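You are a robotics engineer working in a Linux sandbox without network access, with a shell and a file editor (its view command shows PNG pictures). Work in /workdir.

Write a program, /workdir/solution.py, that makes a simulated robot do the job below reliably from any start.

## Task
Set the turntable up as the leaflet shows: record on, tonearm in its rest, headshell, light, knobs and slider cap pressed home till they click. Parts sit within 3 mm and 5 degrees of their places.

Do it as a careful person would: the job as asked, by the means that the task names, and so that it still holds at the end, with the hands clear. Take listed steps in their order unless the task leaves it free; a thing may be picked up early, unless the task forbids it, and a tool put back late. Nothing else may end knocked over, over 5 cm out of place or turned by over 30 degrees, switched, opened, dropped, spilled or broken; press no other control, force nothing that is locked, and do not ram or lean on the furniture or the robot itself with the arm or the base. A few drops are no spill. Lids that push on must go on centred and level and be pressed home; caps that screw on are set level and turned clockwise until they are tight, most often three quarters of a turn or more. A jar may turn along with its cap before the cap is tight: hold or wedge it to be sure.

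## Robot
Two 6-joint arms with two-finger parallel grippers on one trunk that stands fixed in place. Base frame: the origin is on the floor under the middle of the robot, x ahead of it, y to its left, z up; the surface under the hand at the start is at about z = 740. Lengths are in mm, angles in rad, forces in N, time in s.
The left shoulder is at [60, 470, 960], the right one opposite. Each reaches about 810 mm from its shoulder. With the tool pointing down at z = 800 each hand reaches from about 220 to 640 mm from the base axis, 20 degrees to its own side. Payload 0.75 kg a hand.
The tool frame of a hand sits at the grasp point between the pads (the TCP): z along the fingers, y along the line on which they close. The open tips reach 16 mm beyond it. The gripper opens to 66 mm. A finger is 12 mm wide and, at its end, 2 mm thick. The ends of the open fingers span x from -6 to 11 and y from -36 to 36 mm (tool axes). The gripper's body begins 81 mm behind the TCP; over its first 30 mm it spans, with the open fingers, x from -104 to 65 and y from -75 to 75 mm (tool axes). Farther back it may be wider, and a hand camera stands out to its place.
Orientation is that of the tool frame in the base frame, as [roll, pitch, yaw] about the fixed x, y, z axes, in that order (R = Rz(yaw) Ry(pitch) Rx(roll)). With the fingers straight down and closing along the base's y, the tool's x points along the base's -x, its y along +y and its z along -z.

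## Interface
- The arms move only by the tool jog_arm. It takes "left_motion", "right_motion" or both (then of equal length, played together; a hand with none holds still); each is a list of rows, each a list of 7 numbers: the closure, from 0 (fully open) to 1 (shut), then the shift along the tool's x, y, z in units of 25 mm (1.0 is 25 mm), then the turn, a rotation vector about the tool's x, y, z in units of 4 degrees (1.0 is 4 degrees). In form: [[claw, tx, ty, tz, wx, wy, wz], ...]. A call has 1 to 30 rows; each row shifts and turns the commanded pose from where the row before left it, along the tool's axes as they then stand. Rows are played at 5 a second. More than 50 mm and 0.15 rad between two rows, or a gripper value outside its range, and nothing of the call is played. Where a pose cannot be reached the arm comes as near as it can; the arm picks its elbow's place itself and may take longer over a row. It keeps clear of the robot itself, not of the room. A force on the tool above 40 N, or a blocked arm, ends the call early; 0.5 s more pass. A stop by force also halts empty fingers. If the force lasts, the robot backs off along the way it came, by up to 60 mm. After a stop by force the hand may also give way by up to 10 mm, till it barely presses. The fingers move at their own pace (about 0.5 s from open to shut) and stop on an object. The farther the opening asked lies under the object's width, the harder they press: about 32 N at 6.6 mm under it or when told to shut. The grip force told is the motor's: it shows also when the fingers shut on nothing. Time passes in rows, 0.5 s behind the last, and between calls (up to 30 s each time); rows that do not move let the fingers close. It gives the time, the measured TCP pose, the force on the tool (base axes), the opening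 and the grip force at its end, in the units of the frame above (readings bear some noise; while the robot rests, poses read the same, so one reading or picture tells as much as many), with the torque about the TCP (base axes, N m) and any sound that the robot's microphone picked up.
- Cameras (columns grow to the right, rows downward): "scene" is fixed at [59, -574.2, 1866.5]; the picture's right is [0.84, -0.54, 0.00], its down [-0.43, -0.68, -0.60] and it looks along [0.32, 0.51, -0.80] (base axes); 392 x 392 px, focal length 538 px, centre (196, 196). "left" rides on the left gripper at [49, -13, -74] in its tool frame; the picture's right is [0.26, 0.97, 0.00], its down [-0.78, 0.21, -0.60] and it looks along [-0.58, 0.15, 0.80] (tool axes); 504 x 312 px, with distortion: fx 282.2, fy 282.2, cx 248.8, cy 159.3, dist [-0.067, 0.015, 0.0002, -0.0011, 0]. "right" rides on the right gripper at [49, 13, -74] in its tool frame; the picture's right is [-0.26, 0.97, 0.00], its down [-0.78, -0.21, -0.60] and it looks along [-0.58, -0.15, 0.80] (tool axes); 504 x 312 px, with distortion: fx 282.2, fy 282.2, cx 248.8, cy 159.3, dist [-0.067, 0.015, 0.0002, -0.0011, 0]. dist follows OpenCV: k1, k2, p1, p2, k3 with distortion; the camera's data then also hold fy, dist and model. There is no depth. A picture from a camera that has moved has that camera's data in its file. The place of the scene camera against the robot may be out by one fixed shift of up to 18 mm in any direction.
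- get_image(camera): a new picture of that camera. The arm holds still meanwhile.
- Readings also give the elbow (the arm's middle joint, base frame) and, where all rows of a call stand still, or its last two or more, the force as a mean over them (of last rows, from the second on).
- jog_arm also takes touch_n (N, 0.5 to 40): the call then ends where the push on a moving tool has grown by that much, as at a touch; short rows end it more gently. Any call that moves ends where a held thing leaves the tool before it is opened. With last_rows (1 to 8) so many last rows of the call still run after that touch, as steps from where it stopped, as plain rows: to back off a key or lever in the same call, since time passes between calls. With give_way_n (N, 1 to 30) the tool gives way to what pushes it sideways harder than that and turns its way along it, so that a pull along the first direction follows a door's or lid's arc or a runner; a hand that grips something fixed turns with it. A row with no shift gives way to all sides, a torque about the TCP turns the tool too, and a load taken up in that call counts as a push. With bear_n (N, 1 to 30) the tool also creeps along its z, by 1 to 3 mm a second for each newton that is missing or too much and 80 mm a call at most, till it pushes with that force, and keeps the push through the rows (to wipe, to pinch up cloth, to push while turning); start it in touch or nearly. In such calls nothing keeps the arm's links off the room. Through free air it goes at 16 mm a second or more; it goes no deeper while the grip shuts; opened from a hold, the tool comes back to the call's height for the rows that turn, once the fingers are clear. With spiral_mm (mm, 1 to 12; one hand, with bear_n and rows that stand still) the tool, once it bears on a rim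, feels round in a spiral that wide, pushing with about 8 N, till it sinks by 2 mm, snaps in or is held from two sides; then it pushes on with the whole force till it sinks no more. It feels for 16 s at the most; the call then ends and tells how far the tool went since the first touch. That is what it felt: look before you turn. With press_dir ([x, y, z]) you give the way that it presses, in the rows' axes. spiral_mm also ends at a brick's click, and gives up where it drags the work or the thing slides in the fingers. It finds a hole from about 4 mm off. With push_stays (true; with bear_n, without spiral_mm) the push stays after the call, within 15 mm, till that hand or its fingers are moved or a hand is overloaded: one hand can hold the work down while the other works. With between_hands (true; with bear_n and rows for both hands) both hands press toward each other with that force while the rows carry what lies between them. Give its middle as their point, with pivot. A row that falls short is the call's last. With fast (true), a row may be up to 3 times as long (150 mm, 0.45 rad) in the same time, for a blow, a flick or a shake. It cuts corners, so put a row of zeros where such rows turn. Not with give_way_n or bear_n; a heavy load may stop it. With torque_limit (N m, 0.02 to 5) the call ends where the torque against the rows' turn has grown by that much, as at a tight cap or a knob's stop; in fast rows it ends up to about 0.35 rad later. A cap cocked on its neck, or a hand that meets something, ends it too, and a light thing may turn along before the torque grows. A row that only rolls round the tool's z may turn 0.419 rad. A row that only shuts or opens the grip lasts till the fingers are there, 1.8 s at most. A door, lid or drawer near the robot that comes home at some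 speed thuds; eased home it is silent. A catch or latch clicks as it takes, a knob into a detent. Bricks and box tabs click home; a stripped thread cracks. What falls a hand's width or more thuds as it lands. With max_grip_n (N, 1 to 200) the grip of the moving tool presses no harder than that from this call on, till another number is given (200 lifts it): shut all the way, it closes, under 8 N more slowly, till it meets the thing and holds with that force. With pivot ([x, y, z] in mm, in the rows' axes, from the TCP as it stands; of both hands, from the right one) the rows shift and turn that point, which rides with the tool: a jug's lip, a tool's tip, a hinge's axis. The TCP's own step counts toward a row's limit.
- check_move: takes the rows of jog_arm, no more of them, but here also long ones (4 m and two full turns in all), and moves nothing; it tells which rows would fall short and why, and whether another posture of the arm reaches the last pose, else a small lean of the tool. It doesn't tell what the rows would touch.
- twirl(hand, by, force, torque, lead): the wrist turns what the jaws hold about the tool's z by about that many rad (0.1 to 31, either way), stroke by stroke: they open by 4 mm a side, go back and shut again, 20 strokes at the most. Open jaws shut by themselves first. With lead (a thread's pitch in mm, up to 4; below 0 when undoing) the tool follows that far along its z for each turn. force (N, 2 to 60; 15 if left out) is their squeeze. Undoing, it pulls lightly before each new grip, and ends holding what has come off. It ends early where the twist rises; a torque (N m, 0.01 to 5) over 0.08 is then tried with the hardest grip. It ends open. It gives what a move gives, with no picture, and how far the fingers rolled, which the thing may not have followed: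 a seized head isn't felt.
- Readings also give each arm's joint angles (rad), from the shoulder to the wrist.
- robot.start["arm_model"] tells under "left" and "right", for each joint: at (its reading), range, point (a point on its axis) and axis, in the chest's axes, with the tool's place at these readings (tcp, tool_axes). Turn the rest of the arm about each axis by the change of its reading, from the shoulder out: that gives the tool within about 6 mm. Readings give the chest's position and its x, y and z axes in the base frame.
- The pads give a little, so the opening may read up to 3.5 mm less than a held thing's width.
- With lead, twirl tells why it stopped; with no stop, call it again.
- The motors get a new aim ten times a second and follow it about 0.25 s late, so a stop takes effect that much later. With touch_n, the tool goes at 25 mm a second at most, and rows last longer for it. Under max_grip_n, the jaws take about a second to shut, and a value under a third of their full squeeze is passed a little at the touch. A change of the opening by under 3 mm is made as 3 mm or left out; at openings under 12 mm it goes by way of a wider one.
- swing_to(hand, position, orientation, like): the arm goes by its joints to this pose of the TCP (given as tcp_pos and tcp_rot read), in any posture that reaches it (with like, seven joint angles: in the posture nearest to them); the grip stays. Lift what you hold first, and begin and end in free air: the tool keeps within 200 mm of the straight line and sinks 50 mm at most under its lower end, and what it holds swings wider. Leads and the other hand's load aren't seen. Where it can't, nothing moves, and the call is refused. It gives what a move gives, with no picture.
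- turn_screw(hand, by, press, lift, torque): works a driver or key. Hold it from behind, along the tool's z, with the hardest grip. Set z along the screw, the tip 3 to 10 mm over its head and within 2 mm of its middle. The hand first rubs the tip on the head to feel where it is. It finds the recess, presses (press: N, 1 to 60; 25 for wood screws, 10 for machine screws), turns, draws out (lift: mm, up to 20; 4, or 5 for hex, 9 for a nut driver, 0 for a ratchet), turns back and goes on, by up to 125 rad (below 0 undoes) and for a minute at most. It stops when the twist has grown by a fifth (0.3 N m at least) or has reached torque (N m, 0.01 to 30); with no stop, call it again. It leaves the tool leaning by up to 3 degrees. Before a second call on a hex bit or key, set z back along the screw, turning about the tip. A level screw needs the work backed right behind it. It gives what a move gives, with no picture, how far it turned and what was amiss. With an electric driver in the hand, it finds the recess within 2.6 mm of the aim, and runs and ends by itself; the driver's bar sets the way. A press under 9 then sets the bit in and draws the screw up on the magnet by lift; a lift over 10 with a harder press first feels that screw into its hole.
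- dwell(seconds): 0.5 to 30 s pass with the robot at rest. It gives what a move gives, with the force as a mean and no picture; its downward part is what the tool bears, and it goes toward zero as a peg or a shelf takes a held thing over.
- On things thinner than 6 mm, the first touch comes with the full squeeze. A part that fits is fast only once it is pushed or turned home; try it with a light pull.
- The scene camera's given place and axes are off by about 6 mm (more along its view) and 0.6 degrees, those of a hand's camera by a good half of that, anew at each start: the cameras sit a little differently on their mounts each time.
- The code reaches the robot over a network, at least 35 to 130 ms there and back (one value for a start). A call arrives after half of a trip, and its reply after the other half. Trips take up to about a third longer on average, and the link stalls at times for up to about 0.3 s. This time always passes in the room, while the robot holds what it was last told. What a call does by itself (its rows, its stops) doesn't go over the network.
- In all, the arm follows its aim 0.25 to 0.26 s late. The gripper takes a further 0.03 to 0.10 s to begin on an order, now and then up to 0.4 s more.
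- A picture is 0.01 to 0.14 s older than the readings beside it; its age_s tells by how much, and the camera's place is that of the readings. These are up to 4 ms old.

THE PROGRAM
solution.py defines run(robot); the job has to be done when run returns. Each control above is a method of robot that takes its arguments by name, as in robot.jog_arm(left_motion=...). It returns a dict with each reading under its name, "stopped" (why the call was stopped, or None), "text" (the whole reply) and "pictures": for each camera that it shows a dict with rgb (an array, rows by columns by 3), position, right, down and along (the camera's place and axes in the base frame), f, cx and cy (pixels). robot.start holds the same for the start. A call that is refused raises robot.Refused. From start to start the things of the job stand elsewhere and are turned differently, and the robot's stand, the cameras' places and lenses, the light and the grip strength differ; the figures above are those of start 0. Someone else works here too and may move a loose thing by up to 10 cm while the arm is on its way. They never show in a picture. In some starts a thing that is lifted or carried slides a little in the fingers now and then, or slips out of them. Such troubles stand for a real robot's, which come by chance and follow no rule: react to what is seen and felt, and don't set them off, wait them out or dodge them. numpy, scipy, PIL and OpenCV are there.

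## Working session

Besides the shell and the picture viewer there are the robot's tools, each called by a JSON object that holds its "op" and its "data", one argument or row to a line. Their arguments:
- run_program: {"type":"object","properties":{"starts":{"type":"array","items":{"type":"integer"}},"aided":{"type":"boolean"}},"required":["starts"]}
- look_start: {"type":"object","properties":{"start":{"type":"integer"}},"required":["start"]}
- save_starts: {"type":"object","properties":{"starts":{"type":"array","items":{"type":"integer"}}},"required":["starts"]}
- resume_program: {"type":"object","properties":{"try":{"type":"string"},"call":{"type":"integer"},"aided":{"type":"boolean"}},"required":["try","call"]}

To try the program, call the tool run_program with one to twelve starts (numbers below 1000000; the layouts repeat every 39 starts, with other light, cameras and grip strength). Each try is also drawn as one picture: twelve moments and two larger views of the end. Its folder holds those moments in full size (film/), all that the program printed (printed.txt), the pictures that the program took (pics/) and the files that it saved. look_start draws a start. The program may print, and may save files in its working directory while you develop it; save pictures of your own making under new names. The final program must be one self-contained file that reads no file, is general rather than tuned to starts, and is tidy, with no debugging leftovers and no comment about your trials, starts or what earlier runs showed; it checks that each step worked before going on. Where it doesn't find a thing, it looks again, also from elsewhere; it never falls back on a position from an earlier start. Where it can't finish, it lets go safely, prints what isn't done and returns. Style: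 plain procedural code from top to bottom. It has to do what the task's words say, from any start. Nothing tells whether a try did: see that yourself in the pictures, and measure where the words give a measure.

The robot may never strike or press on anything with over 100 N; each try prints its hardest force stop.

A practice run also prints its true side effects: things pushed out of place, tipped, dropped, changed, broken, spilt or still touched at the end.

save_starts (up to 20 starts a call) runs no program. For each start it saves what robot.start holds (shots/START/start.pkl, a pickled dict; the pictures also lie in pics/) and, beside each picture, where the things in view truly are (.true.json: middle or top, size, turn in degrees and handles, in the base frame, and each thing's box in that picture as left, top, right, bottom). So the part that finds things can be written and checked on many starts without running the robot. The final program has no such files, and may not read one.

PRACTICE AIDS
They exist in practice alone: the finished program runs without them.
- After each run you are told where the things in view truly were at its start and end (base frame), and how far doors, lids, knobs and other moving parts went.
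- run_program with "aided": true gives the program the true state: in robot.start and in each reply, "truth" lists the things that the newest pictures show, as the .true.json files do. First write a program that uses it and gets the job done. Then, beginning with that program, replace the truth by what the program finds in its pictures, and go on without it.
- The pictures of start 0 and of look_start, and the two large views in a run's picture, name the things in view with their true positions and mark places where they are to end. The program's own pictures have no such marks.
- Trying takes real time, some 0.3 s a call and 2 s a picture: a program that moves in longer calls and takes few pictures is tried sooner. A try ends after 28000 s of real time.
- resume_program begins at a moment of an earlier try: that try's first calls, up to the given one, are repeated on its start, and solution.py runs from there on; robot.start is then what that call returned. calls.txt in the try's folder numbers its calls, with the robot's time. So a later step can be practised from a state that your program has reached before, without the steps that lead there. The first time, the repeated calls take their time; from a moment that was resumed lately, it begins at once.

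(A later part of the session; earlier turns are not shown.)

```bash
cd /workdir && cat src/00_head.py src/50_move.py src/70_plan.py
```

```text
"""Sets the turntable up as its leaflet shows, with two arms and their hand cameras."""
from collections import Counter
from contextlib import suppress
from itertools import islice, product
from types import SimpleNamespace

import cv2
import numpy as np
from scipy.spatial import ConvexHull
from scipy.spatial.transform import Rotation

EYE = np.eye(3)
UP = EYE[2]
TABLE = 740.0

# The arms: waist, shoulder, elbow, forearm, wrist and roll.
SHOULDERS = {"left": np.array([60.0, 470, 960]), "right": np.array([60.0, -470, 960])}
JOINT_SIGNS = {"left": np.array([-1, 1, 1, -1, 1, -1]), "right": np.ones(6)}
JOINT_AXES = np.array([2, 1, 1, 2, 1, 2])
LINKS = [(offset, ((axis + 1) % 3, (axis + 2) % 3)) for axis, offset in
         zip(JOINT_AXES, [(0, 0, 0), (0, 0, 0), (59.55, 0, 300), (0, 0, 300), (0, 0, 0), (0, 0, 0)])]
HAND_LENGTH = 199.8
FULL_OPENING = 66.0
EMPTY_WIDTH = 0.25
PAD_GIVE = 1.5
TIP = np.array([2.9, 0, 16])
STANDOFF = 42.0
SIGHT_SLANT = -28
VIEW_AIM = np.array([0, -0.18, 0.984])
FOREARM_RADIUS = 42.0
TRUNK_FRONT, STAND_FRONT, STAND_TOP = 90.0, 182.0, 840.0
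OTHER = {"left": "right", "right": "left"}
ELBOW_CROOK, LEAST_BEND = np.arctan2(59.55, 300), 0.15
MASSES = [(1, 0.8, (10, 0, 210)), (2, 0.32, (0, 0, 110)), (3, 0.41, (0, 0, -45)), (4, 0.115, (0, 0, 42)),
          (5, 0.85, (-17, 0, 112))]
COMPLIANCE = np.array([12.5, 4.4, 4.3, 18, 14, 18]) / 1e6
SAG = np.array([0, 2.6, 2.2, 9, 7, 0]) / 1000
FRICTION = np.array([4, 12.5, 7.5, 2.5, 2.5, 4]) / 1000
ROW_UNITS = np.repeat([25, np.radians(4)], 3)

# How far off the mount, the six links and the camera may be: three shifts and three turns each.
ERROR_SPREADS = np.repeat([[3, 0.005]] + 6 * [[0.7, 0.002]] + [[3, 0.004]], 3, axis=1)
ERROR_SPREADS[range(1, 7), 3 + JOINT_AXES] = [0.02, 0.01, 0.01, 0.045, 0.045, 0.045]

# For each colour, how redness, yellowness and brightness drop at its outer edge, and how much any edge counts.
COLOURS = ["any", "dark", "light", "steel", "red", "yellow", "blue", "green", "gold", "orange", "teal", "wood"]
TINTS = np.array([[0, 0, 0, 1], [0, 0, -0.6, 0.2], [0, 0, 0.6, 0.2], [-0.3, -1, 0, 0.55], [1, 0, 0, 0.1],
                  [0, 1, 0, 0.1], [-0.3, -1, 0, 0.1], [-1, 0, 0, 0.1], [0.3, 1, 0, 0.15], [1, 0.4, 0, 0.1],
                  [-1, -0.5, 0, 0.1], [1, 0.6, 0, 0.3]], np.float32)
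EDGE_NOISE = 1.5
LEAST_SUPPORT = {"rack": 0.48, "light": 0.58, "leaflet": 0.86}

# The ranges of hue, saturation and brightness of the things' colours, with the table at TABLE_TINT.
TABLE_TINT = np.array([1, 0.913, 0.733])
TABLE_PAINT = ((33, 0.17, 0.45), (50, 0.38, 2))
PAINTS = [("red", (-20, 0.35, 0.25), (14, 1, 9)), ("red", (-25, 0.14, 0.25), (20, 1, 9)),
          ("blue", (205, 0.3, 0.25), (245, 1, 9)), ("blue", (200, 0.1, 0.25), (265, 1, 9)),
          ("orange", (14, 0.5, 0.3), (27, 1, 9)), ("wood", (25, 0.38, 0.3), (35, 0.75, 9)),
          ("yellow", (35, 0.42, 0.3), (62, 1, 9)), ("green", (95, 0.3, 0.25), (157, 1, 9)),
          ("teal", (150, 0.3, 0.08), (200, 1, 9)), ("grey", (-30, 0, 0.2), (330, 0.15, 9)),
          ("white", (-30, 0, 0.9), (330, 0.13, 9)), ("white", (-30, 0, 0.5), (330, 0.16, 9))]

# The turntable's base, in its own frame: x toward the controls, y toward the back.
DECK = 45.5
POST, PIVOT, REST, SOCKET, TAB = (-64, 12), (58, 50), (58, -12), (4, -84), (126, -80)
KNOB_SPOTS = {"red": (126, 72), "yellow": (126, 22), "blue": (126, -28)}
BARE_POSTS = {"light": (SOCKET, 17.9), "tonearm": (PIVOT, 34),
              **{colour + " knob": (spot, 5.9) for colour, spot in KNOB_SPOTS.items()}}
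BRACE_SPOTS = np.array([(20, 92, DECK), (100, 97, DECK), (95, -98, DECK), (25, -55, DECK), (-20, -92, DECK),
                        (-54, 12, DECK + 39)])
DISCS = ("slipmat", "record")
ALL_TILTS, UPRIGHT_TILTS = np.arange(-180, 180, 7.5), np.arange(-67.5, 68, 7.5)
STANCE_KEYS = ("cost", "tool", "pose", "hold", "back", "away", "askew", "opening")
LEG_COST = 5.0
AWKWARD_COST = 30.0
STAGING_AIMS = [(300, 0), (330, 130), (330, -130), (360, 260), (360, -260), (450, 240), (450, -240)]

# Spots on the table to look at, ways to look at them (distance and sight line),
# and views of the base (spot, distance, and side, tilt and spin of the tool).
SURVEY = [(x, side * y) for side in (1, -1)
          for x, y in ((470, 40), (300, 100), (300, 330), (470, 460), (640, 350), (470, 240), (640, 120))]
OUTLOOKS = [(340, (0, 0, -1)), (350, (0.6, 0, -1)), (400, (-0.3, 0, -1)), (270, (0.3, 0, -1))]
TOUR = [((90, 0), 330, 0, 10, 0), ((60, 0), 310, 50, 15, 0), ((60, 0), 310, -50, 15, 0), ((70, 20), 300, 0, 20, 90),
        ((70, -20), 300, 0, 30, 180), ((40, 0), 290, 45, 30, 180), ((40, 0), 290, -45, 30, -90)]

JOB = SimpleNamespace()
ARMS = {}
PLACES = {}
SHAPES = {}
STOWAGE = []
PARTS = {}
THINGS = []


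class Setback(Exception):
    """A step that didn't work and may be tried again."""


class Missing(Setback):
    """The named thing isn't where it was noted."""


# ---------------------------------------------------------------- moving the arms

def read_pose(reply, hand):
    return pose(Rotation.from_euler("xyz", reply[hand + "_tcp_rot"]).as_matrix(), reply[hand + "_tcp_pos"])


def listen(reply):
    """Notes when the part that is being fitted has clicked home."""
    if "snap" in str(reply.get("heard")):
        JOB.clicked.add(JOB.part)
    return reply


def take_readings(reply):
    """Notes a reply. The joint readings are coarse, so they are fused with the finer pose reading."""
    for hand, arm in ARMS.items():
        q = np.delete(reply[hand + "_joint angles"], 2)
        J, weights = jacobian(hand, q), np.repeat([1 / 0.1 ** 2, 1 / 0.001 ** 2], 3)
        miss = gap_between(tool_pose(hand, q, true=False), read_pose(reply, hand))
        arm.q = q + np.linalg.solve((J.T * weights) @ J + np.eye(6) / 0.00055 ** 2, (J.T * weights) @ miss)
        arm.width = reply[hand + "_gripper_width"]
        arm.force = np.array(reply.get(hand + "_mean force", reply[hand + "_ft_force"]))
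    JOB.reply = reply
    return listen(reply)


def play(hand, aims, rest=3):
    """Sends the arm through joint aims, one row each, and lets it come to rest. Tells why it was stopped, if it was."""
    arm = ARMS[hand]
    poses = tool_pose(hand, np.array([arm.aim, *aims]), true=False)
    steps = [step_of(inv(a) @ b) / ROW_UNITS for a, b in zip(poses, poses[1:])] + rest * [np.zeros(6)]
    rows = [[float(arm.claw), *step.tolist()] for step in steps]
    for first in range(0, len(rows), 30):
        try:
            reply = take_readings(JOB.robot.jog_arm(**{hand + "_motion": rows[first:first + 30]}))
        except JOB.robot.Refused as refusal:
            reply = dict(stopped=str(refusal))
        if reply["stopped"]:
            break
    if reply["stopped"]:
        arm.aim, arm.aim_is_sure = arm.q - sag(hand, arm.q), False
    elif len(aims):
        arm.aim = aims[-1]
    return reply["stopped"]


def aim_for(hand, q, way):
    """The aim that brings the joints to q when they go the given way: it leads them by their sag and friction."""
    return q - sag(hand, q) - ARMS[hand].bias + FRICTION * way


def learn_bias(hand, before, way):
    """Notes what sag and friction leave unexplained in the joints that have just moved the way they were driven."""
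    arm = ARMS[hand]
    slipped = ((arm.q - before) * way > 0.002) & arm.aim_is_sure
    arm.bias = np.clip(arm.bias + 0.55 * slipped * (aim_for(hand, arm.q, way) - arm.aim), -0.03, 0.03)


def glide(hand, T, pace=12, rest=3, free=True):
    """Moves the tool straight to T at about pace mm a row. If it is free of any touch, the joints' bias is learnt."""
    arm = ARMS[hand]
    start, path = tool_pose(hand), [arm.q]
    gap = gap_between(start, T)
    count = int(max(norm(gap[:3]) / pace, norm(gap[3:]) / 0.07)) + 1
    for share in np.arange(1, count + 1) / count:
        path.append(exact_joints(hand, between(start, T, share), path[-1]))
    path = np.array(path)
    if joint_room(hand, path[-1]) < -0.1 or norm(gap_between(tool_pose(hand, path[-1]), T)[:3]) > 4:
        raise Setback("a pose is out of reach")
    ways = np.tanh(np.diff(path, axis=0) * count / 0.0015)
    if play(hand, aim_for(hand, path[1:], ways), rest):
        raise Setback("the hand was stopped")
    if free:
        learn_bias(hand, path[0], ways[-1])


def settle(hand, T, point, within, axis=np.zeros(3), tries=6, free=True):
    """Nudges the tool till the given point of it lies where T has it. Small misses along the axis don't count."""
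    arm, miss, in_vain = ARMS[hand], np.inf, 0
    for _ in range(tries):
        gap = gap_between(tool_pose(hand), T, point)
        gap[:3] -= axis * np.clip(gap[:3] @ axis, -1, 1)
        in_vain, miss = in_vain + norm(gap[:3]) * (norm(gap[:3]) > max(0.85 * miss, 2)), norm(gap[:3])
        if miss < within and norm(gap[3:]) < 0.02 or free and in_vain > 7:
            return
        J = jacobian(hand, arm.q, point) * np.repeat([1, 40], 3)[:, None]
        damping = np.diag([15, 15, 15, 90, 90, 20]) ** 2
        step = 0.8 * np.linalg.solve(J.T @ J + damping, J.T @ (gap * np.repeat([1, 40], 3)))
        way, before = np.sign(step) * (np.abs(step) * norm(J.T) > 0.2), arm.q
        aim = aim_for(hand, arm.q + step, 0.85 * way)
        aim = np.where(way * (aim - arm.aim) < np.abs(step), arm.aim + step * np.abs(way), aim)
        if play(hand, [aim], rest=2):
            raise Setback("the hand was stopped")
        if free:
            learn_bias(hand, before, way)


def swing(hand, q, halvings=3):
    """Moves the arm by its joints to the readings q, in stretches that each keep close to a straight line."""
    arm = ARMS[hand]
    arm.retreat = None
    aim = np.clip(aim_for(hand, q, np.tanh((q - arm.q) / 0.05)), *arm.limits.T)
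    path = tool_pose(hand, np.linspace(arm.aim, aim, 9), true=False)
    at = path[:, :3, 3]
    curved = norm(at - np.linspace(at[0], at[-1], 9)).max() > 110 or at[:, 2].min() < at[[0, -1], 2].min() - 30
    if halvings and curved:
        middles = arm.q + np.outer([0.5, 0.4, 0.6, 0.3, 0.7, 0.2, 0.8], q - arm.q)
        swing(hand, middles[np.minimum(np.abs(middles[:, 4]), 0.3).argmax()], halvings - 1)
        swing(hand, q, halvings - 1)
        return
    try:
        stopped = take_readings(JOB.robot.swing_to(
            hand=hand, position=at[-1].tolist(), like=np.insert(aim, 2, 0).tolist(),
            orientation=Rotation.from_matrix(path[-1, :3, :3]).as_euler("xyz").tolist()))["stopped"]
    except JOB.robot.Refused:
        trace("swing refused", q=arm.q, to=q)
        stopped = play(hand, np.linspace(arm.aim, aim, int(np.abs(aim - arm.aim).sum() / 0.06) + 2)[1:])
    arm.aim, arm.aim_is_sure = aim, not stopped and np.abs(arm.q - q).max() < 0.25
    if not arm.aim_is_sure:
        arm.aim = arm.q - sag(hand, arm.q)
        raise Setback("a swing went astray")


def withdraw(hand):
    """Takes a hand back out of close quarters, by the way that was noted for it."""
    arm = ARMS[hand]
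    if arm.retreat is not None:
        T, arm.retreat = arm.retreat, None
        glide(hand, T, pace=6, free=False)


def set_opening(hand, width):
    claw = float(np.clip(1 - width / FULL_OPENING, 0, 1))
    if claw != ARMS[hand].claw:
        ARMS[hand].claw = claw
        play(hand, [], rest=3)


def take_picture(hand):
    """A picture of a hand's camera, with the camera's true place."""
    return make_view(hand, listen(JOB.robot.get_image(camera=hand))["pictures"][hand])


def make_view(hand, picture):
    arm = ARMS[hand]
    rgb = np.asarray(picture["rgb"])
    return dict(hand=hand, q=arm.q, width=arm.width, rgb=rgb, image=rgb.astype(np.float32), f=picture["f"],
                fy=picture.get("fy", picture["f"]), cx=picture["cx"] - 0.5, cy=picture["cy"] - 0.5,
                dist=np.array(picture.get("dist", np.zeros(5)), float), T=tool_pose(hand) @ camera_pose(hand),
                shows_base=False)


def wake_up(robot):
    """Sets up what is known about the arms from the start's readings."""
    JOB.robot, JOB.sightings, JOB.stands, JOB.seated, JOB.part, JOB.handled = robot, [], [], {}, None, set()
    JOB.clicked, JOB.ends_known, JOB.last_seen, JOB.failed_turns, JOB.towed = set(), set(), {}, [], {}
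    JOB.setbacks, JOB.false_alarms, JOB.weight_in_doubt = Counter(), 0, False
    JOB.evidence, JOB.bare_table, JOB.table_colour = {}, np.zeros((0, 2)), 140 * TABLE_TINT
    for notes in (PLACES, STOWAGE, THINGS):
        notes.clear()
    for hand in SHOULDERS:
        picture = robot.start["pictures"][hand]
        eye = pose(squared_up(np.c_[picture["right"], picture["down"], picture["along"]]), picture["position"])
        ARMS[hand] = SimpleNamespace(
            limits=np.delete(robot.start["arm_model"][hand]["range"], 2, 0), errors=np.zeros((8, 6)),
            error_poses=[np.eye(4)] * 8, camera=inv(read_pose(robot.start, hand)) @ eye,
            claw=0.0, bias=np.zeros(6), aim_is_sure=False, held=None, hold=None, retreat=None, mishaps=0)
    take_readings(robot.start)
    for hand, arm in ARMS.items():
        arm.aim = arm.q - sag(hand, arm.q)


# ---------------------------------------------------------------- choosing hands and holds
# A stop is a pose of a part, with all the stances in which a hand can hold it there.
# A leg takes the part from one stop to another in one hand and with one hold.

def off_seat(name, T, base):
    """How far the middle of a part at T is from its place, in the base's frame."""
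    return apply(inv(base) @ T, SHAPES[name]["middle"]) - apply(PARTS[name].seat, SHAPES[name]["middle"])


def seat_poses(name):
    """Poses in which a part may be brought to its seat. A disc comes in a little aslant and is let go above it."""
    part, seat = PARTS[name], PLACES["base"] @ PARTS[name].seat
    if name in DISCS:
        return np.array([seat @ pose(rz(turn)) @ shift(0, 0, 10) @ pose(ry(-slant)) @ flip
                         for turn in range(0, 360, 5) for slant in (3, 6) for flip in part.turns[[0, 36]]])
    if name == "platter":
        return np.array([seat @ pose(rz(turn)) @ T for turn in range(0, 120, 10) for T in part.turns])
    return seat @ part.turns


def lying_poses(name):
    """The like poses of a loose part, with its foot on the table if it is about there."""
    height = apply(PLACES[name], SHAPES[name]["points"])[:, 2].min() - TABLE
    return moved(PLACES[name], -height * UP * (abs(height) < 4)) @ PARTS[name].turns


def askew_tools(name, tools):
    """Tool poses that meet a part a little askew, so that it turns as the fingers shut, and what they cost."""
    tips, found = tools @ shift(TIP - [0, 0, 5]), [(tools, 0.0)]
    for angle in (-13, -7, 7, 13):
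        found.append((tips @ pose(rx(angle)) @ shift([0, 0, 5] - TIP), 2 + abs(angle) / 3 + 20 * (name in DISCS)))
    for angle in (-36, -24, -12, 12, 24, 36) if name in ("light", "cap") else ():
        turned_tips = tips.copy()
        turned_tips[..., :3, :3] = rz(angle) @ tips[..., :3, :3]
        found.append((turned_tips @ shift([0, 0, 5] - TIP), 2 + abs(angle) / 6))
    return found


def make_stop(name, holds, poses, leave, seat=False, askew=False):
    """The reachable stances for a part in any of the poses, from which it can be taken away by the shift leave."""
    exact, found = poses[None] @ holds[:, None], []
    for tools, price in askew_tools(name, exact) if askew else [(exact, 0.0)]:
        wrist = tools[..., 2, 3] - 97 * tools[..., 2, 2] - 60 * np.abs(tools[..., 2, 1])
        hold, turn = np.nonzero((tools[..., 2, 2] < 0.1) & (wrist > TABLE + 10) & (seat | (np.abs(tools[..., 2, 1]) < 0.3)))
        tools = tools[hold, turn]
        extra = price + (np.arccos(np.clip(-tools[:, 2, 2], -1, 1)) / 0.9) ** 2
        extra += 100 * (name == "light" and price > 0) * (np.abs(holds[hold, 2, 1]) > 0.9)
        extra += (name not in DISCS) * (1 if seat else 30) * exact[hold, turn, 2, 1] ** 2
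        extra += 12 * (seat and PARTS[name].host == "tonearm") * (tools[:, :3, 0] @ unit(leave) < 0.3)
        extra += sum(2.0 * ((tools[:, :3, :3] * R).sum((1, 2)) > 2.93) for R in JOB.failed_turns)
        for (h, hand), side in product(enumerate(ARMS), (1, -1)):
            q = np.array([rough_joints(hand, T, side) for T in (tools, tools @ shift(0, 0, -STANDOFF), shift(leave) @ tools)])
            room = joint_room(hand, q).min(0) - (np.ptp(q, axis=0).max(1) > 0.8)
            bend = (q[..., 2] * JOINT_SIGNS[hand][2]).min(0)
            cost = extra + 2 * np.exp(-np.maximum(room, 0) / 0.12) + 3 * np.exp((0.35 - bend) / 0.3) + 0.25 * np.abs(q[0, :, 3])
            k = np.flatnonzero(room > 0.02)
            found.append((h * len(holds) + hold[k], cost[k], tools[k], poses[turn[k]], np.linalg.inv(holds)[hold[k]], q[1, k], q[2, k], np.full(len(k), price > 0)))
    stop = dict(zip(("way", "cost", "tool", "pose", "hold", "back", "away", "askew"), map(np.concatenate, zip(*found))))
    return SimpleNamespace(**stop, opening=np.zeros(len(stop["way"])), leave=leave, seat=seat)


def check_stance(name, stop, k, hand, width):
    """Settles how far the fingers open in a stance, and adds to its cost for passing close to other things."""
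    T, options = stop.tool[k], []
    path = np.array([T @ shift(0, 0, -back) for back in (0, 10, 24, STANDOFF)] + [moved(T, stop.leave)])
    forearm = clearance(forearm_centres(link_frames(hand, stop.back[k][None])), FOREARM_RADIUS)[0]
    skew = np.abs(np.sin(np.arccos(np.abs(T[:3, 1] @ stop.pose[k][:3, :3]).max().clip(0, 1)))) * stop.askew[k]
    for play_room, price in ((16, 0), (8, 0.5 if stop.seat else 1.5)):
        opening = min(FULL_OPENING, width + play_room + 30 * skew)
        gap = min(hand_clearance(hand, path, opening, [name]).min(), forearm)
        options.append((price + 3 * np.exp(-gap / 2) + 8 * max(0.3 - gap, 0) if gap > -1.2 else np.inf, opening))
        if options[0][0] < 1.2:
            break
    price, stop.opening[k] = min(options)
    stop.cost[k] += price


def table_room(points, skip):
    """For each set of points just above the table, the least gap to the table's edge and to the things on it."""
    edges = ConvexHull(JOB.bare_table).equations
    return np.minimum(clearance(points, 8, skip, table=False),
                      -(points[..., :2] @ edges[:, :2].T + edges[:, 2]).max((1, 2)))


def free_spots(name, footprint):
    """A few spots spread over the table round which the points of a part's footprint are free."""
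    footprint = footprint[np.unique(np.round(footprint[:, :2] / 10), axis=0, return_index=True)[1]] * [1, 1, 0]
    grid = np.array(list(product(range(235, 580, 15), range(-345, 346, 15), [TABLE])), float)
    gaps, spots = table_room(grid[:, None] + footprint + 12 * UP, [name]), []
    for aim in STAGING_AIMS:
        k = np.argmin(norm(grid[:, :2] - aim) - 5 * gaps + 1000 * (gaps < 5))
        if gaps[k] >= 5 and all(norm(grid[k] - other) > 50 for other in spots):
            spots.append(grid[k])
    return spots


def staging_poses(name, rests):
    """Poses in which a part can be set down, to be taken anew."""
    form = SHAPES[name]
    for rest in () if name in DISCS else rests:
        centred = moved(rest, -(rest[:3, :3] @ form["middle"]) * [1, 1, 0])
        for turn in range(0, 360, 360 if form["order"] > 6 and abs(rest[2, 2]) > 0.9 else 30):
            T = pose(rz(turn)) @ centred
            yield from (moved(T, spot) for spot in free_spots(name, apply(T, form["points"])))


def best_route(name, stops, widths, prices, held=None):
    """The cheapest chain of legs from the first stop to the second, by way of the others."""
    def cheapest(stop):
        costs = np.full(2 * len(widths), np.inf)
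        np.minimum.at(costs, stop.way, stop.cost)
        return costs + np.tile(prices, 2) / 2

    costs = np.array([cheapest(stop) for stop in stops])
    if held:
        costs[0] = np.where(np.arange(costs.shape[1]) == held, 0, np.inf)
    while True:
        to_go, routes = np.full(len(stops), np.inf), [[] for _ in stops]
        to_go[1] = 0
        for _ in range(3):
            onward = (costs + to_go[:, None])[1:]
            ends, total = onward.argmin(0) + 1, costs + onward.min(0) + LEG_COST
            routes = [[(a, ends[w], w)] + routes[ends[w]] if total[a, w] < to_go[a] else routes[a]
                      for a, w in enumerate(total.argmin(1))]
            to_go = np.minimum(to_go, total.min(1))
        legs, settled = [], True
        for a, b, way in routes[0]:
            hand, hold = list(ARMS)[way // len(widths)], way % len(widths)
            ends = []
            for i in (a, b)[bool(held) and a == 0:]:
                stop = stops[i]
                k = np.argmin(np.where(stop.way == way, stop.cost, np.inf))
                if not stop.opening[k]:
                    check_stance(name, stop, k, hand, widths[hold])
                    costs[i], settled = cheapest(stop), False
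                ends.append(SimpleNamespace(**{key: getattr(stop, key)[k] for key in STANCE_KEYS}, leave=stop.leave, seat=stop.seat))
            legs.append(SimpleNamespace(hand=hand, width=widths[hold], start=ends[0], end=ends[-1]))
        if settled:
            return to_go[0], legs


def plan_legs(name):
    """The cost and the legs of bringing a part to its seat, from where it lies or from the hand that has it."""
    part, hand, lift = PARTS[name], holder(name), UP * (42 if name in DISCS else 22)
    holds, widths, prices, held = part.holds, part.widths, part.costs, None
    if hand:
        holds, widths, prices = np.r_[holds, [inv(ARMS[hand].hold)]], np.r_[widths, ARMS[hand].width + 2], np.r_[prices, 0]
        held = (list(ARMS).index(hand) + 1) * len(holds) - 1
    out_of_seat = PLACES["base"][:3, :3] @ part.way * -(part.engaged + part.hover)
    seat = make_stop(name, holds, seat_poses(name), out_of_seat, seat=True)
    seat.cost[seat.way == held] += 100 * bool(hand and ARMS[hand].mishaps > 1)
    start = np.zeros((0, 4, 4)) if hand else lying_poses(name)
    leave = out_of_seat if not hand and norm(off_seat(name, PLACES[name], PLACES["base"])) < part.engaged else lift
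    stops = [make_stop(name, holds, start, leave), seat]
    cost, legs = best_route(name, stops, widths, prices, held)
    if cost > 2 * LEG_COST + 3:
        stops[0] = make_stop(name, holds, start, leave, askew=True)
    falls = SHAPES[name]["falls"] if name in JOB.handled else []
    for rests, enough in ((SHAPES[name]["rests"], 2 * LEG_COST + 3), (falls, 5 * LEG_COST)):
        if rests and cost > enough:
            stops += [make_stop(name, holds, T @ part.turns, lift) for T in staging_poses(name, rests)]
            for stop in stops[2:] if hand else ():
                stop.cost[(stop.way % len(holds) == len(holds) - 1) & (stop.way != held)] = np.inf
            cost, legs = best_route(name, stops, widths, prices, held)
    trace("plan", name=name, cost=cost, legs=legs)
    return cost, legs


def riders(thing):
    """The parts that go along when the base or the rack is slid."""
    return list(JOB.seated) if thing == "base" else [name for name in DISCS if name in PLACES.keys() - JOB.seated]


def note_slid(thing, T):
    step = T @ inv(PLACES[thing])
    for name in [thing, *riders(thing)]:
        PLACES[name] = step @ PLACES[name]


def plan_towing(thing, goal):
    """The best leg for sliding the base, held by a bare post, or the rack, held by a pair of rails. May be None."""
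    now, holds = PLACES[thing], []
    way = (goal - now)[:3, 3]
    along = unit(way) @ now[:3, :3]
    for x, y in product((-60, 60), (-29, 29)) if thing == "rack" else ():
        holds += grips((x, y, 33), EYE[1], -UP, 18, 6, np.arange(-75, 76, 7.5))
    for name, (spot, width) in BARE_POSTS.items() if thing == "base" else ():
        for turn in range(0, 360, 15) if name not in JOB.seated else ():
            price = norm(np.cross((*spot, 0), along)) / 20 + 2 - 2 * abs(rz(turn)[0] @ along)
            holds += grips((*spot, DECK + 8), rz(turn)[0], -UP, width, 4, np.arange(-60, 61, 10), [1], price)
    if not holds:
        return None
    tools, widths, prices = map(np.array, zip(*holds))
    stop = make_stop(thing, tools, now[None], way)
    stop.leave = np.zeros(3)
    for k, hand in enumerate(ARMS):
        lever = np.cross(stop.tool[:, :3, 3] - SHOULDERS[hand], unit(way))[:, 2] * (thing == "base")
        stop.cost += np.where(stop.way // len(tools) == k, np.inf if ARMS[hand].held else (lever / 250) ** 4, 0)
    return next(iter(best_route(None, [stop, stop], widths, prices)[1]), None)


def towing_goals(name):
    """Groups of places, the best first, to which the rack or the base may be slid and still be about where it was."""
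    if name in riders("rack") and "rack" in PLACES and "rack" not in JOB.towed:
        rack = PLACES["rack"]
        toward = unit((SHOULDERS[nearer_first(rack[:3, 3])[0]] - rack[:3, 3]) * [1, 1, 0])
        for turn, size in product((20, -20, 10, -10), (28, 14)):
            yield "rack", [moved(rack @ pose(rz(turn)), toward * size)]
    for turn in range(0, 360, 45):
        ways = [rz(turn) @ (size, 0, 0) - JOB.towed.get("base", 0) for size in (40, 28)]
        yield "base", [moved(PLACES["base"], way) for way in ways if 15 < norm(way) < 65]


def plan_room(name, cost):
    """A small move of the rack or the base that makes a part much easier to fit: thing, goal and leg, or None."""
    best, least = None, cost - 6
    for thing, goals in towing_goals(name):
        now, (x, y, _) = PLACES[thing], SHAPES[thing]["points"].max(0)
        footprint = list(product(np.linspace(-x, x, 25), np.linspace(-y, y, 19), [12]))
        goal = next((T for T in goals if table_room(apply(T, footprint)[None], [thing, *riders(thing)])[0] > 0), None)
        if goal is not None and (not best or best[0] == thing):
            note_slid(thing, goal)
            cost = plan_legs(name)[0]
            note_slid(thing, now)
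            leg = plan_towing(thing, goal) if cost < least else None
            if leg and cost + leg.start.cost / 2 < least:
                best, least = (thing, goal, leg), cost + leg.start.cost / 2
    return best
```

```bash
cd /workdir && cat src/27_parts.py src/60_sight.py; cat dbg.py; cat sm.sh
```

```text
# ---------------------------------------------------------------- the parts
# Each part's frame has z up as the part is to sit; the counterweight's z is its bore.

def grips(point, closing, approach, width, reach, tilts=ALL_TILTS, sides=(1, -1), cost=0.0):
    """Ways to hold a part at a point: the fingertips reach so far beyond it, tilted about the closing line."""
    found = []
    for tilt, side in product(tilts, sides):
        y, z = side * unit(closing), rot(unit(closing) * np.radians(tilt)) @ approach
        R = np.c_[np.cross(y, z), y, z]
        found.append((pose(R, point - R @ (TIP - [0, 0, reach])), width, cost))
    return found


def add_part(name, form, holds, seat, engaged, way=-UP, flips=False, clicks=False, hover=12, nose=(0, 0, 0), host=None):
    """Notes a part, which is pushed the given way for the last so many mm onto its seat, on the base or a host."""
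    turns = [pose(rz(360 * k / form["order"])) for k in range(form["order"])]
    turns += [T @ end_for_end(form) for T in turns if flips]
    tools, widths, costs = map(np.array, zip(*holds))
    SHAPES[name] = form
    PARTS[name] = SimpleNamespace(
        holds=tools, widths=widths, costs=costs, turns=np.array(turns), round=form["order"] > 6, seat=seat,
        engaged=engaged, way=np.array(way, float), clicks=clicks, hover=hover, nose=nose, host=host)


def platter_shape():
    pieces = [dict(edges=only_edges(rod(75, 0, 14.7, "any"), lambda x, y, z: z < 14)["edges"])]
    for inner, outer, count in ((62, 75, 24), (19.4, 27.7, 12)):
        pieces += [printed_circle(outer, 15, "any"), printed_circle(inner, 15, "any", hole=True)]
        half = inner * np.tan(np.pi / count)
        pieces += [block((inner, -half, 0), (outer - 0.6, half, 15), "any", weight=0, T=pose(rz(360 * k / count)))
                   for k in range(count)]
    pieces += [only_edges(block((27, -5.4, 0), (62.5, 5.4, 14.8), "any", weight=2, T=pose(rz(angle))),
                          lambda x, y, z: np.abs(np.hypot(x, y) - 45) < 16) for angle in (0, 120, 240)]
    return shape(pieces, "grey", order=3)


def add_disc(name, paint, solids, circles, grip_at, height, engaged, host):
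    """Notes a disc with printed circles (radius, colour, whether that lies outside). It stands in the rack."""
    lines = [printed_circle(r, z, ink, hole=hole, facing=z - 1) for r, ink, hole in circles for z in (0, 2)]
    form = shape(solids + lines, paint, 1, 36, rests=(rx(90), EYE))
    form["rests"][0][2, 3] += 8
    STOWAGE.extend((name, "rack", shift(0, y, 0) @ form["rests"][0]) for y in (-28, 30))
    add_part(name, form, grips((grip_at, 0, 1), UP, -EYE[0], 2, 7, [0], [1]), shift(*POST, DECK + height), engaged,
             flips=True, host=host)


def describe_stack():
    """The parts that go on the spindle."""
    Y = EYE[1]
    hub = [rod(26, 0, 4.4, "gold"), rod(17.9, 4.4, 19, "any", ends=(0, 0.6)), rod(3.5, 19, 41.5, "any", ends=(0, 0.6)),
           printed_circle(17.3, 19, "any"), printed_circle(4.3, 0, "dark", facing=-1)]
    add_part("hub", shape(hub, "yellow", 2, 36, falls=[ry(114), ry(12)]),
             grips((0, 0, 15.5), Y, -UP, 36, 5, sides=[1]), shift(*POST, DECK + 2), 16)
    holds = grips((0, 0, 9), Y, -UP, 55.4, 6, np.arange(-15, 53, 7.5))
    holds += grips((0, 0, 11), Y, -UP, 55.4, 5, np.arange(30, 53, 7.5), cost=1.5)
    add_part("platter", platter_shape(), holds, shift(*POST, DECK + 6), 15, flips=True, hover=35, host="hub")
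    stripes = [(50, "light", True), (54.8, "light", False), (70.3, "light", True), (75, "light", False)]
    add_disc("slipmat", "teal", [rod(83.7, 0, 2, "teal")], [(3.6, "teal", True), *stripes], 76, 21, 13, "hub")
    adapter = [turned([(18.4, 0), (18.7, 0.3), (18.7, 11), (15.8, 16)], "orange"), printed_circle(15.8, 16, "any"),
               printed_circle(3.6, 16, "any", hole=True), printed_circle(3.6, 0, "any", hole=True, facing=-1)]
    add_part("adapter", shape(adapter, "orange", order=36, falls=[ry(90), ry(180)]),
             grips((0, 0, 8), Y, -UP, 37.4, 4, sides=[1]), shift(*POST, DECK + 23), 21, host="hub")
    add_disc("record", "red", [rod(44, 0, 2, "red", weight=0), rod(87.4, 0, 2, "dark")],
             [(19.3, "red", True), (44, "red", False)], 79.5, 23, 11, "adapter")


def describe_tonearm():
    """The tonearm and the parts that go on its two ends."""
    X, Y, lengthwise = EYE[0], EYE[1], pose(rx(-90))
    tube, seat = shift(0, 0, 19) @ lengthwise, shift(*PIVOT, DECK + 11.8)
    arm = [rod(14, 0, 27.1, "any", ends=(0.7, 0.9)), rod(4, -84.2, -13.4, "any", tube),
           rod(6.25, -100, -84.2, "any", tube, (0.3, 0.3)), rod(4.5, 13.4, 49, "any", tube, (0, 0.5)),
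           printed_circle(3.15, -100, "dark", tube, facing=-1, weight=2)]
    holds = [hold for turn in (0, -25, 25)
             for hold in grips((0, 0, 16), rz(turn) @ X, -UP, 28, 8, UPRIGHT_TILTS, cost=abs(turn) / 40)]
    add_part("tonearm", shape(arm, "grey"), holds, seat, 15)
    weight = [rod(14, -8, 8, "any", ends=(0.6, 0.6))]
    weight += [printed_circle(4.5, 8 * side, "dark", facing=side) for side in (1, -1)]
    add_part("counterweight", shape(weight, "odd", order=36, falls=[ry(90)]),
             grips((0, 0, 0), Y, X, 28, 5, np.arange(-90, 91, 7.5), [1]), seat @ shift(0, 28, 0) @ tube, 29,
             way=-Y, flips=True, hover=7, host="tonearm")
    STOWAGE.append(("counterweight", "tray", shift(0, -25.5, 30) @ lengthwise))
    shell = [block((-9, -46.2, 2), (9, -6.2, 4.3), "red"), block((-7.8, -41.7, -12.5), (7.8, -11.2, 2), "red"),
             rod(5.55, -6.2, 0, "any", lengthwise), rod(3, 0, 9.9, "gold", lengthwise, (0, 0.5)),
             block((9, -40, 3.8), (21.5, -36.7, 4.8), "any")]
    holds = grips((0, -21, -1), X, -UP, 18, 6, UPRIGHT_TILTS)
    holds += grips((0, -18.1, 1.5), Y, -UP, 56, 4, ALL_TILTS[::2], cost=8)
    holds += grips((0, -26.5, -10), Y, UP, 30.5, 2, UPRIGHT_TILTS[1::2], cost=8)
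    add_part("headshell", shape(shell, "red", 2, falls=[ry(180), ry(-85), ry(50)]), holds, seat @ shift(0, -100, 19), 10,
             way=Y, clicks=True, hover=8, nose=(0, 10, 0), host="tonearm")


def describe_controls():
    """The knobs, the slider cap and the light."""
    X, Y = EYE[0], EYE[1]
    for colour, spot in KNOB_SPOTS.items():
        knob = [rod(10.55, 0, 18.8, colour, ends=(0, 0.7)), printed_circle(6.6, 19, colour, hole=True),
                printed_circle(3.2, 0, "dark", facing=-1)]
        holds = grips((0, 0, 11.5), Y, -UP, 21, 6, sides=[1])
        holds += grips((0, 0, 14), Y, -UP, 21, 4, UPRIGHT_TILTS, [1], 1.5)
        add_part(colour + " knob", shape(knob, colour, order=36, falls=[ry(90), ry(180)]), holds,
                 shift(*spot, DECK + 2.5), 12, clicks=True)
    cap = [block((-7.2, -11.1, 0), (7.2, 11.1, 17), "green", 2.2), printed_box(1.1, 9.1, 17, "light"),
           printed_box(4.6, 1.25, 0, "dark", facing=-1)]
    holds = grips((0, 0, 9.5), Y, -UP, 22, 3, sides=[1]) + grips((0, 0, 10), X, -UP, 14.4, 4, sides=[1])
    add_part("cap", shape(cap, "green", order=2, rests=(ry(90), EYE), falls=[rx(90), ry(180)]),
             holds + grips((0, 0, 8.5), UP, X, 17, 3), shift(*TAB, DECK + 2.5), 9.5, clicks=True)
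    band = only_edges(rod(6.9, 27.2, 34.3, "blue"), lambda x, y, z: np.abs(z - 30.7) > 3)
    light = [rod(6.85, 0, 40, "any", ends=(0.5, 0.7)), rod(3, -10.8, 0, "gold", ends=(0.5, 0)),
             dict(edges=band["edges"])]
    holds = grips((0, 0, 22), Y, -UP, 13.7, 2.5, sides=[1]) + grips((0, 0, 14.6), UP, X, 51, 2.5, [0], cost=1.5)
    add_part("light", shape(light, "white", 1, 36, rests=[ry(90)]), holds, shift(*SOCKET, DECK + 12.2), 11,
             clicks=True, nose=(0, 0, -11))


def describe_parts():
    """The parts in the leaflet's order, and all the things to look for."""
    describe_stack()
    describe_tonearm()
    describe_controls()
    THINGS[:] = [*DISCS, "rack", "tray", "leaflet", *(name for name in PARTS if name not in DISCS)]


# ---------------------------------------------------------------- measuring things that are about where expected

def holder(name):
    return next((hand for hand, arm in ARMS.items() if arm.held == name), None)


def blockers_in(view, but):
    """The fingers and all things other than the named ones, as they stand in a camera's frame."""
    eye = inv(view["T"])
    found = [(finger_shape(view["width"]), inv(camera_pose(view["hand"])), 0.8)]
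    found += [(SHAPES[name], eye @ T, -0.5 if name == "base" else 0.3) for name, T in PLACES.items()
              if name not in (*but, "unseen")]
    for hand, arm in ARMS.items():
        if arm.held not in (None, *but):
            found.append((SHAPES[arm.held], eye @ tool_pose(hand) @ arm.hold, 1.5))
        if hand != view["hand"]:
            found += [(form, eye @ tool_pose(hand), 2) for form in (finger_shape(arm.width), SHAPES["hand"])]
    return found


def add_sighting(view, found, stand):
    JOB.sightings.append(dict(hand=view["hand"], q=view["q"], stand=stand, T=found["T"], information=found["information"]))
    calibrate()
    view["T"] = tool_pose(view["hand"], view["q"]) @ camera_pose(view["hand"])
    if JOB.stands:
        note_base(JOB.stands[-1])


def add_stand(T):
    """Notes that the base now stands somewhere else."""
    JOB.stands.append(pose(rz(heading(T[:3, 0])), [*T[:2, 3], TABLE]))


def sight_fingers(view):
    """Measures how the camera sits against the fingers."""
    eye = ARMS[view["hand"]].camera
    found = fit(view, finger_shape(view["width"]), inv(eye), carry_matrix(eye) * ERROR_SPREADS[7], tries=4000)
    if found["support"] > 0.7:
        add_sighting(view, found, None)
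    return found["support"] > 0.7


def note_base(base):
    """Notes where the base and the parts that sit on it are."""
    PLACES["base"] = base
    for name, T in JOB.seated.items():
        PLACES[name] = base @ T


def fit_base(view, T, spread):
    """Fits the base, with the parts on it hiding what is behind them. A good fit is then freed of the guess's pull."""
    covers = [dict(s, middle=apply(seat, s["middle"]), planes=s["planes"] @ inv(seat))
              for name, seat in JOB.seated.items() for s in SHAPES[name]["solids"]]
    form = dict(SHAPES["base"], solids=SHAPES["base"]["solids"] + covers)
    blockers = blockers_in(view, ["base", *JOB.seated])
    found = fit(view, form, T, spread, blockers, tries=6000, keep=3)
    trace("base", view, found)
    if found["support"] > 0.7 and found["count"] > 100:
        freed = refine(view, form, found["T"], found["T"], 3 * spread, blockers, (1, 0.7))
        found.update(T=freed["T"], information=freed["information"])
    return found


def sight_base(view):
    """The base's pose as this picture shows it, or as noted if it shows little of it. The calibration learns from it."""
    expected, A, noise = sighting_slopes(view["hand"], view["q"], len(JOB.stands) - 1)
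    for slide in (0, 7):
        doubt = 2 * A @ JOB.doubt @ A.T + 16 * noise + slide ** 2 * np.diag([1, 1, 0, 0, 0, 3e-5])
        found = fit_base(view, expected, np.linalg.cholesky(doubt))
        if found["count"] < 60:
            break
        if found["support"] > 0.7 and (slide or found["surprise"] < 4):
            if slide:
                add_stand(view["T"] @ found["T"])
            if slide or found["count"] > 100:
                add_sighting(view, found, len(JOB.stands) - 1)
            view["shows_base"] = True
            return view["T"] @ found["T"]
    if found["count"] > 90 and found["support"] < 0.42 - 0.12 * JOB.false_alarms:
        raise Missing("base")
    return PLACES["base"]


def measure(view, name, T, axes, sizes, tries=2500, through=()):
    """Fits a thing whose pose T is known to within the sizes: three shifts and three turns in the frame axes."""
    spread = carry_matrix(inv(T) @ axes) * sizes
    found = fit(view, SHAPES[name], inv(view["T"]) @ T, spread, blockers_in(view, [name, *through]), tries)
    trace(name, view, found)
    return SimpleNamespace(T=view["T"] @ found["T"], support=found["support"], count=found["count"], fit=found,
                           evidence=found["evidence"], good=found["support"] > 0.6 and found["count"] > 25)


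def measure_lying(view, name, T, doubt, turn, tries=2500, through=()):
    """Fits a thing that rests on something level, within doubt mm and turn rad of T."""
    tilt, axes = 0.03 if name in DISCS else 0.008, shift(apply(T, SHAPES[name]["middle"]))
    found = measure(view, name, T, axes, [doubt, doubt, 1, tilt, tilt, turn], tries, through)
    if name == "platter" and found.good:
        spoke_turns = [found.T @ pose(rz(angle)) for angle in range(-60, 60, 10)]
        found = max((measure(view, name, T, axes, [0.3, 0.3, 0.3, 0.002, 0.002, 0.1], 100, through) for T in spoke_turns),
                    key=lambda candidate: candidate.evidence)
    return found


def sight_lying(view, name):
    """Measures a thing that lies near its noted place, and notes the new one."""
    for doubt, turn in ((3, 0.06), (7, 0.2)):
        found = measure_lying(view, name, PLACES[name], doubt, turn)
        if found.good:
            PLACES[name], JOB.evidence[name] = found.T, found.evidence
            return
    raise Missing(name)


def sight_from_aside(view, hand, tool):
    """Measures along the sight line of a hand's own camera, with the other hand's picture, how a part sits in it."""
    arm = ARMS[hand]
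    at, own_line = apply(tool, TIP - [0, 0, 5]), tool[:3, :3] @ ry(SIGHT_SLANT)[:, 2]
    across = unit(np.cross(at - view["T"][:3, 3], own_line))
    axes = pose(np.c_[across, np.cross(own_line, across), own_line], at)
    found = measure(view, arm.held, tool @ arm.hold, axes, [0.8, 0.3, 3, 0.012, 0.05, 0.01])
    if found.good:
        trace("aside", change=step_of(inv(axes) @ found.T @ inv(tool @ arm.hold) @ axes))
        arm.hold = inv(tool) @ found.T
    return found.good


def sight_held(view, hand):
    """Measures how a part sits in a hand. A picture tells little about how far away a small part is."""
    arm, tool = ARMS[hand], tool_pose(hand)
    depth = min(2, (SHAPES[arm.held]["radius"] / 40) ** 2)
    for sizes in ([2, 0.6, depth, 0.025, 0.06, 0.025], [6, 1, 3 * depth + 1, 0.12, 0.3, 0.15]):
        found = measure(view, arm.held, tool @ arm.hold, tool @ pose(ry(SIGHT_SLANT), TIP - [0, 0, 5]), sizes)
        if found.good:
            trace("hold", change=step_of(inv(tool) @ found.T @ inv(arm.hold)))
            arm.hold = inv(tool) @ found.T
            return True
    return False



# ================= development aids
import pickle, time
QUIET=[0];LAST=[];STOP=[];LOG=[];TRUTH={}
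_print=print
def print(*a):
    with open('log.txt','a') as f: _print(*a,file=f)
np.set_printoptions(precision=2,suppress=True,linewidth=200)
def fmt(x):
    if isinstance(x,np.ndarray): return '['+' '.join('%.1f'%(v*(57.3 if len(x)==6 and i>2 and fmt.rad else 1)) for i,v in enumerate(x))+']'
    return '%.1f'%x if isinstance(x,float) else str(x)
def trace(tag,view=None,found=None,**k):
    head='%4d %4.0f '%(JOB.robot.n,JOB.reply['clock'])
    if tag=='part':
        if LAST: true_off(LAST[-1])
        if JOB.part: LAST.append(JOB.part);snap(JOB.part)
        if STOP and JOB.part==STOP[0]: raise SystemExit
        return
    if tag=='crash' and not isinstance(k['why'],Setback):
        import traceback;print('CRASH',traceback.format_exc())
    if tag=='plan':
        lean=lambda T:np.degrees(np.arccos(-T[2,2]))
        print(head+'PLAN %s %.1f'%(k['name'],k['cost']-LEG_COST*len(k['legs'])),'+'.join('%s%s%.0f/%.0f(%s)'%(l.hand[0].upper(),'*'*int(l.start.askew),lean(l.start.tool),lean(l.end.tool),'cam below' if l.end.tool[2,0]<0 else 'cam above') for l in k['legs']));return
    o=[]
    if QUIET[0] and found is not None and tag!='base': return
    for a,b in k.items(): fmt.rad=a in('miss','change');o.append(a+' '+fmt(b))
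    if found is not None: o.insert(0,'v%d support %.2f count %d surprise %.1f'%(view['i'],found['support'],found['count'],found.get('surprise',0)));view.setdefault('fits',[]).append((tag,found))
    print(head+tag,*o)
def snap(label):
    n=JOB.robot.n;print('SNAP',n,label)
    pickle.dump((n,{h:dict(vars(a)) for h,a in ARMS.items()},{k:v for k,v in vars(JOB).items() if k not in('robot','reply')},PLACES,TRUTH),open('snap%d.pkl'%n,'wb'))
def restore(robot,path):
    n,A,J,P,T=pickle.load(open(path,'rb'));robot.n=n;JOB.robot=robot;vars(JOB).update(J);PLACES.update(P);TRUTH.update(T)
    for h,a in A.items(): ARMS[h]=SimpleNamespace(**{'aim_is_sure':True,**a})
    SHAPES['base']=base_shape();SHAPES['hand']=hand_shape();JOB.false_alarms=0;JOB.weight_in_doubt=getattr(JOB,"weight_in_doubt",False);SHAPES.update(bystander_shapes());describe_parts();take_readings(robot.start)
class Spy:
    def __init__(s,r): s.r=r;s.start=r.start;s.Refused=r.Refused;s.n=0;s.note(r.start)
    def note(s,r):
        T=r.get('truth') or [];B=next((t for t in T if t['name']=='turntable base'),TRUTH.get('turntable base'))
        for t in T:
            old=TRUTH.get(t['name']);mine=[k for k,v in NAMES.items() if v==t['name']]
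            if B: t['rel']=rz(-B['yaw'])@np.subtract(t['centre'],B['centre'])
            if old and not (t['name']==NAMES.get(getattr(JOB,'part',None)) and JOB.part in JOB.handled) and not TOWING:
                d=np.subtract(t['centre'],old['centre'])
                if norm(d)>3.5 and not (mine and mine[0] in JOB.seated and 'rel' in old and norm(t['rel']-old['rel'])<3.5): print('     MOVED',s.n,t['name'],d,'turn %.0f'%wrap(t['yaw']-old['yaw']),'tilt',t['tilt'])
            TRUTH[t['name']]=t
    def __getattr__(s,name):
        def f(**k):
            r=getattr(s.r,name)(**k);s.note(r);s.n+=1
            if name=='check_move': return r
            extra=[l for l in r['text'].split('\n') if not l.startswith(('clock','left','right','chest','truth')) and name!='get_image']
            extra=[l for l in extra if 'since the first touch' not in l and 'stops so far' not in l]
            if extra or r['stopped']: print('     call',s.n,name,*[e[:150] for e in extra or [r['stopped']]],r.get('heard',''))
            LOG.append(('call',dict(n=s.n,name=name,args=k,r={a:b for a,b in r.items() if a not in('pictures','text')})))
            return r
        return f
_mv=make_view
def make_view(hand,picture):
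    v=_mv(hand,picture);v['n']=JOB.robot.n;v['i']=sum(t=='view' for t,_ in LOG);v['truth']=dict(TRUTH);v['places']=dict(PLACES);v['cam']=camera_pose(hand)
    for t,o in LOG:
        if t=='view' and 'live' in o and o['i']<v['i']-1: o.pop('live').pop('slopes',None)
    LOG.append(('view',dict({a:b for a,b in v.items() if a!='image'},fits=v.setdefault('fits',[]),live=v)));return v
def save():
    for t,v in LOG:
        if t=='view':
            v.pop('live',None)
    import resource;print('RSS',resource.getrusage(0).ru_maxrss//1000,'CPU %.0f'%time.process_time())
    pickle.dump((LOG,{h:dict(vars(a)) for h,a in ARMS.items()},JOB.sightings,JOB.stands),open('log.pkl','wb'))
NAMES={'hub':'spindle hub','platter':'platter','slipmat':'slipmat','adapter':'single adapter','record':'vinyl record','tonearm':'tonearm','counterweight':'counterweight','headshell':'headshell','red knob':'red knob','yellow knob':'yellow knob','blue knob':'blue knob','cap':'slider cap','light':'target light','rack':'record rack','tray':'parts block','leaflet':'leaflet','base':'turntable base'}
def true_pose(name,t):
    y=t['yaw'];c=np.array(t['centre']);R=rz(y)
    if name in('base','rack','tray','leaflet'): return pose(R,[c[0],c[1],TABLE])
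    if name=='platter': R=rz(y+30)
    if t['tilt']>45:
        if name in('slipmat','record','counterweight'): R=rz(y)@rx(90)
        if name=='cap': R=rz(y+90)@rx(90)@rz(90)
        if name=='light': R=rz(y+90)@rx(90)
    m=SHAPES[name]['middle']*([0,1,1] if name=='headshell' else 1)
    T=pose(R,c-R@m)
    low=apply(T,SHAPES[name]['points'])[:,2].min()
    if abs(low-TABLE)<2: T[2,3]+=TABLE-low
    return T
def true_off(name):
    if NAMES[name] not in TRUTH: return
    B=true_pose('base',TRUTH['turntable base']);t=TRUTH[NAMES[name]];m=SHAPES[name]['middle']*([0,1,1] if name=='headshell' else 1)
    print('     TRUE',name,apply(inv(B),t['centre'])-apply(PARTS[name].seat,m),'tilt',t['tilt'],'yaw %.0f'%wrap(t['yaw']-TRUTH['turntable base']['yaw']))
_run=run
def run(robot):
    robot=Spy(robot)
    try:
        R=open('/workdir/resume.txt').read().split()
        if R:
            restore(robot,'/workdir/runs/%s/snap%s.pkl'%(R[0],R[1]))
            try:
                STOP.extend(list(PARTS)[int(R[2]):][:1]);JOB.part=None;JOB.setbacks=Counter()
                if not isinstance(JOB.towed,dict): JOB.towed={}
                assemble()
            except (Setback,SystemExit) as e: print('STOPPED',e)
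            stand_clear()
        else: _run(robot)
        if TRUTH:
            robot.get_image(camera='scene');print('END')
            for name in JOB.seated: true_off(name)
    finally: save()
_ts=take_stock
def take_stock(v,*a):
    QUIET[0]=1;_ts(v,*a);QUIET[0]=0;v.pop('slopes',None)
_play=play
def play(hand,aims,rest=3,**o):
    arm=ARMS[hand];a,q=arm.aim.copy(),arm.q.copy();r=_play(hand,aims,rest)
    LOG.append(('play',dict(n=JOB.robot.n,hand=hand,a0=a,q0=q,a1=arm.aim.copy(),q1=arm.q.copy(),rows=len(aims),o=o,bias=arm.bias.copy(),force=arm.force)));return r
TOWING=[]
_tow=tow
def tow(*a):
    TOWING.append(1)
    try: _tow(*a)
    finally: TOWING.clear()
#!/bin/bash
for d in runs/$(printf %03d $1)_start${2:-*}; do echo "== $d"; grep -E "${3:-SETBACK|MOVED|Stopped|Not done|set up|REFUSED|RSS}" $d/log.txt | sed 's/SETBACK why Setback//' | cut -c1-${W:-130} | awk '{k=$0; sub(/^ *[0-9]+ +[0-9]+ /,"",k); gsub(/[0-9]+/,"",k); if(k==p){n++}else{if(n)print "   (x" n+1 ")"; n=0; print}; p=k} END{if(n)print "   (x" n+1 ")"}'; tail -3 $d/printed.txt; done
```

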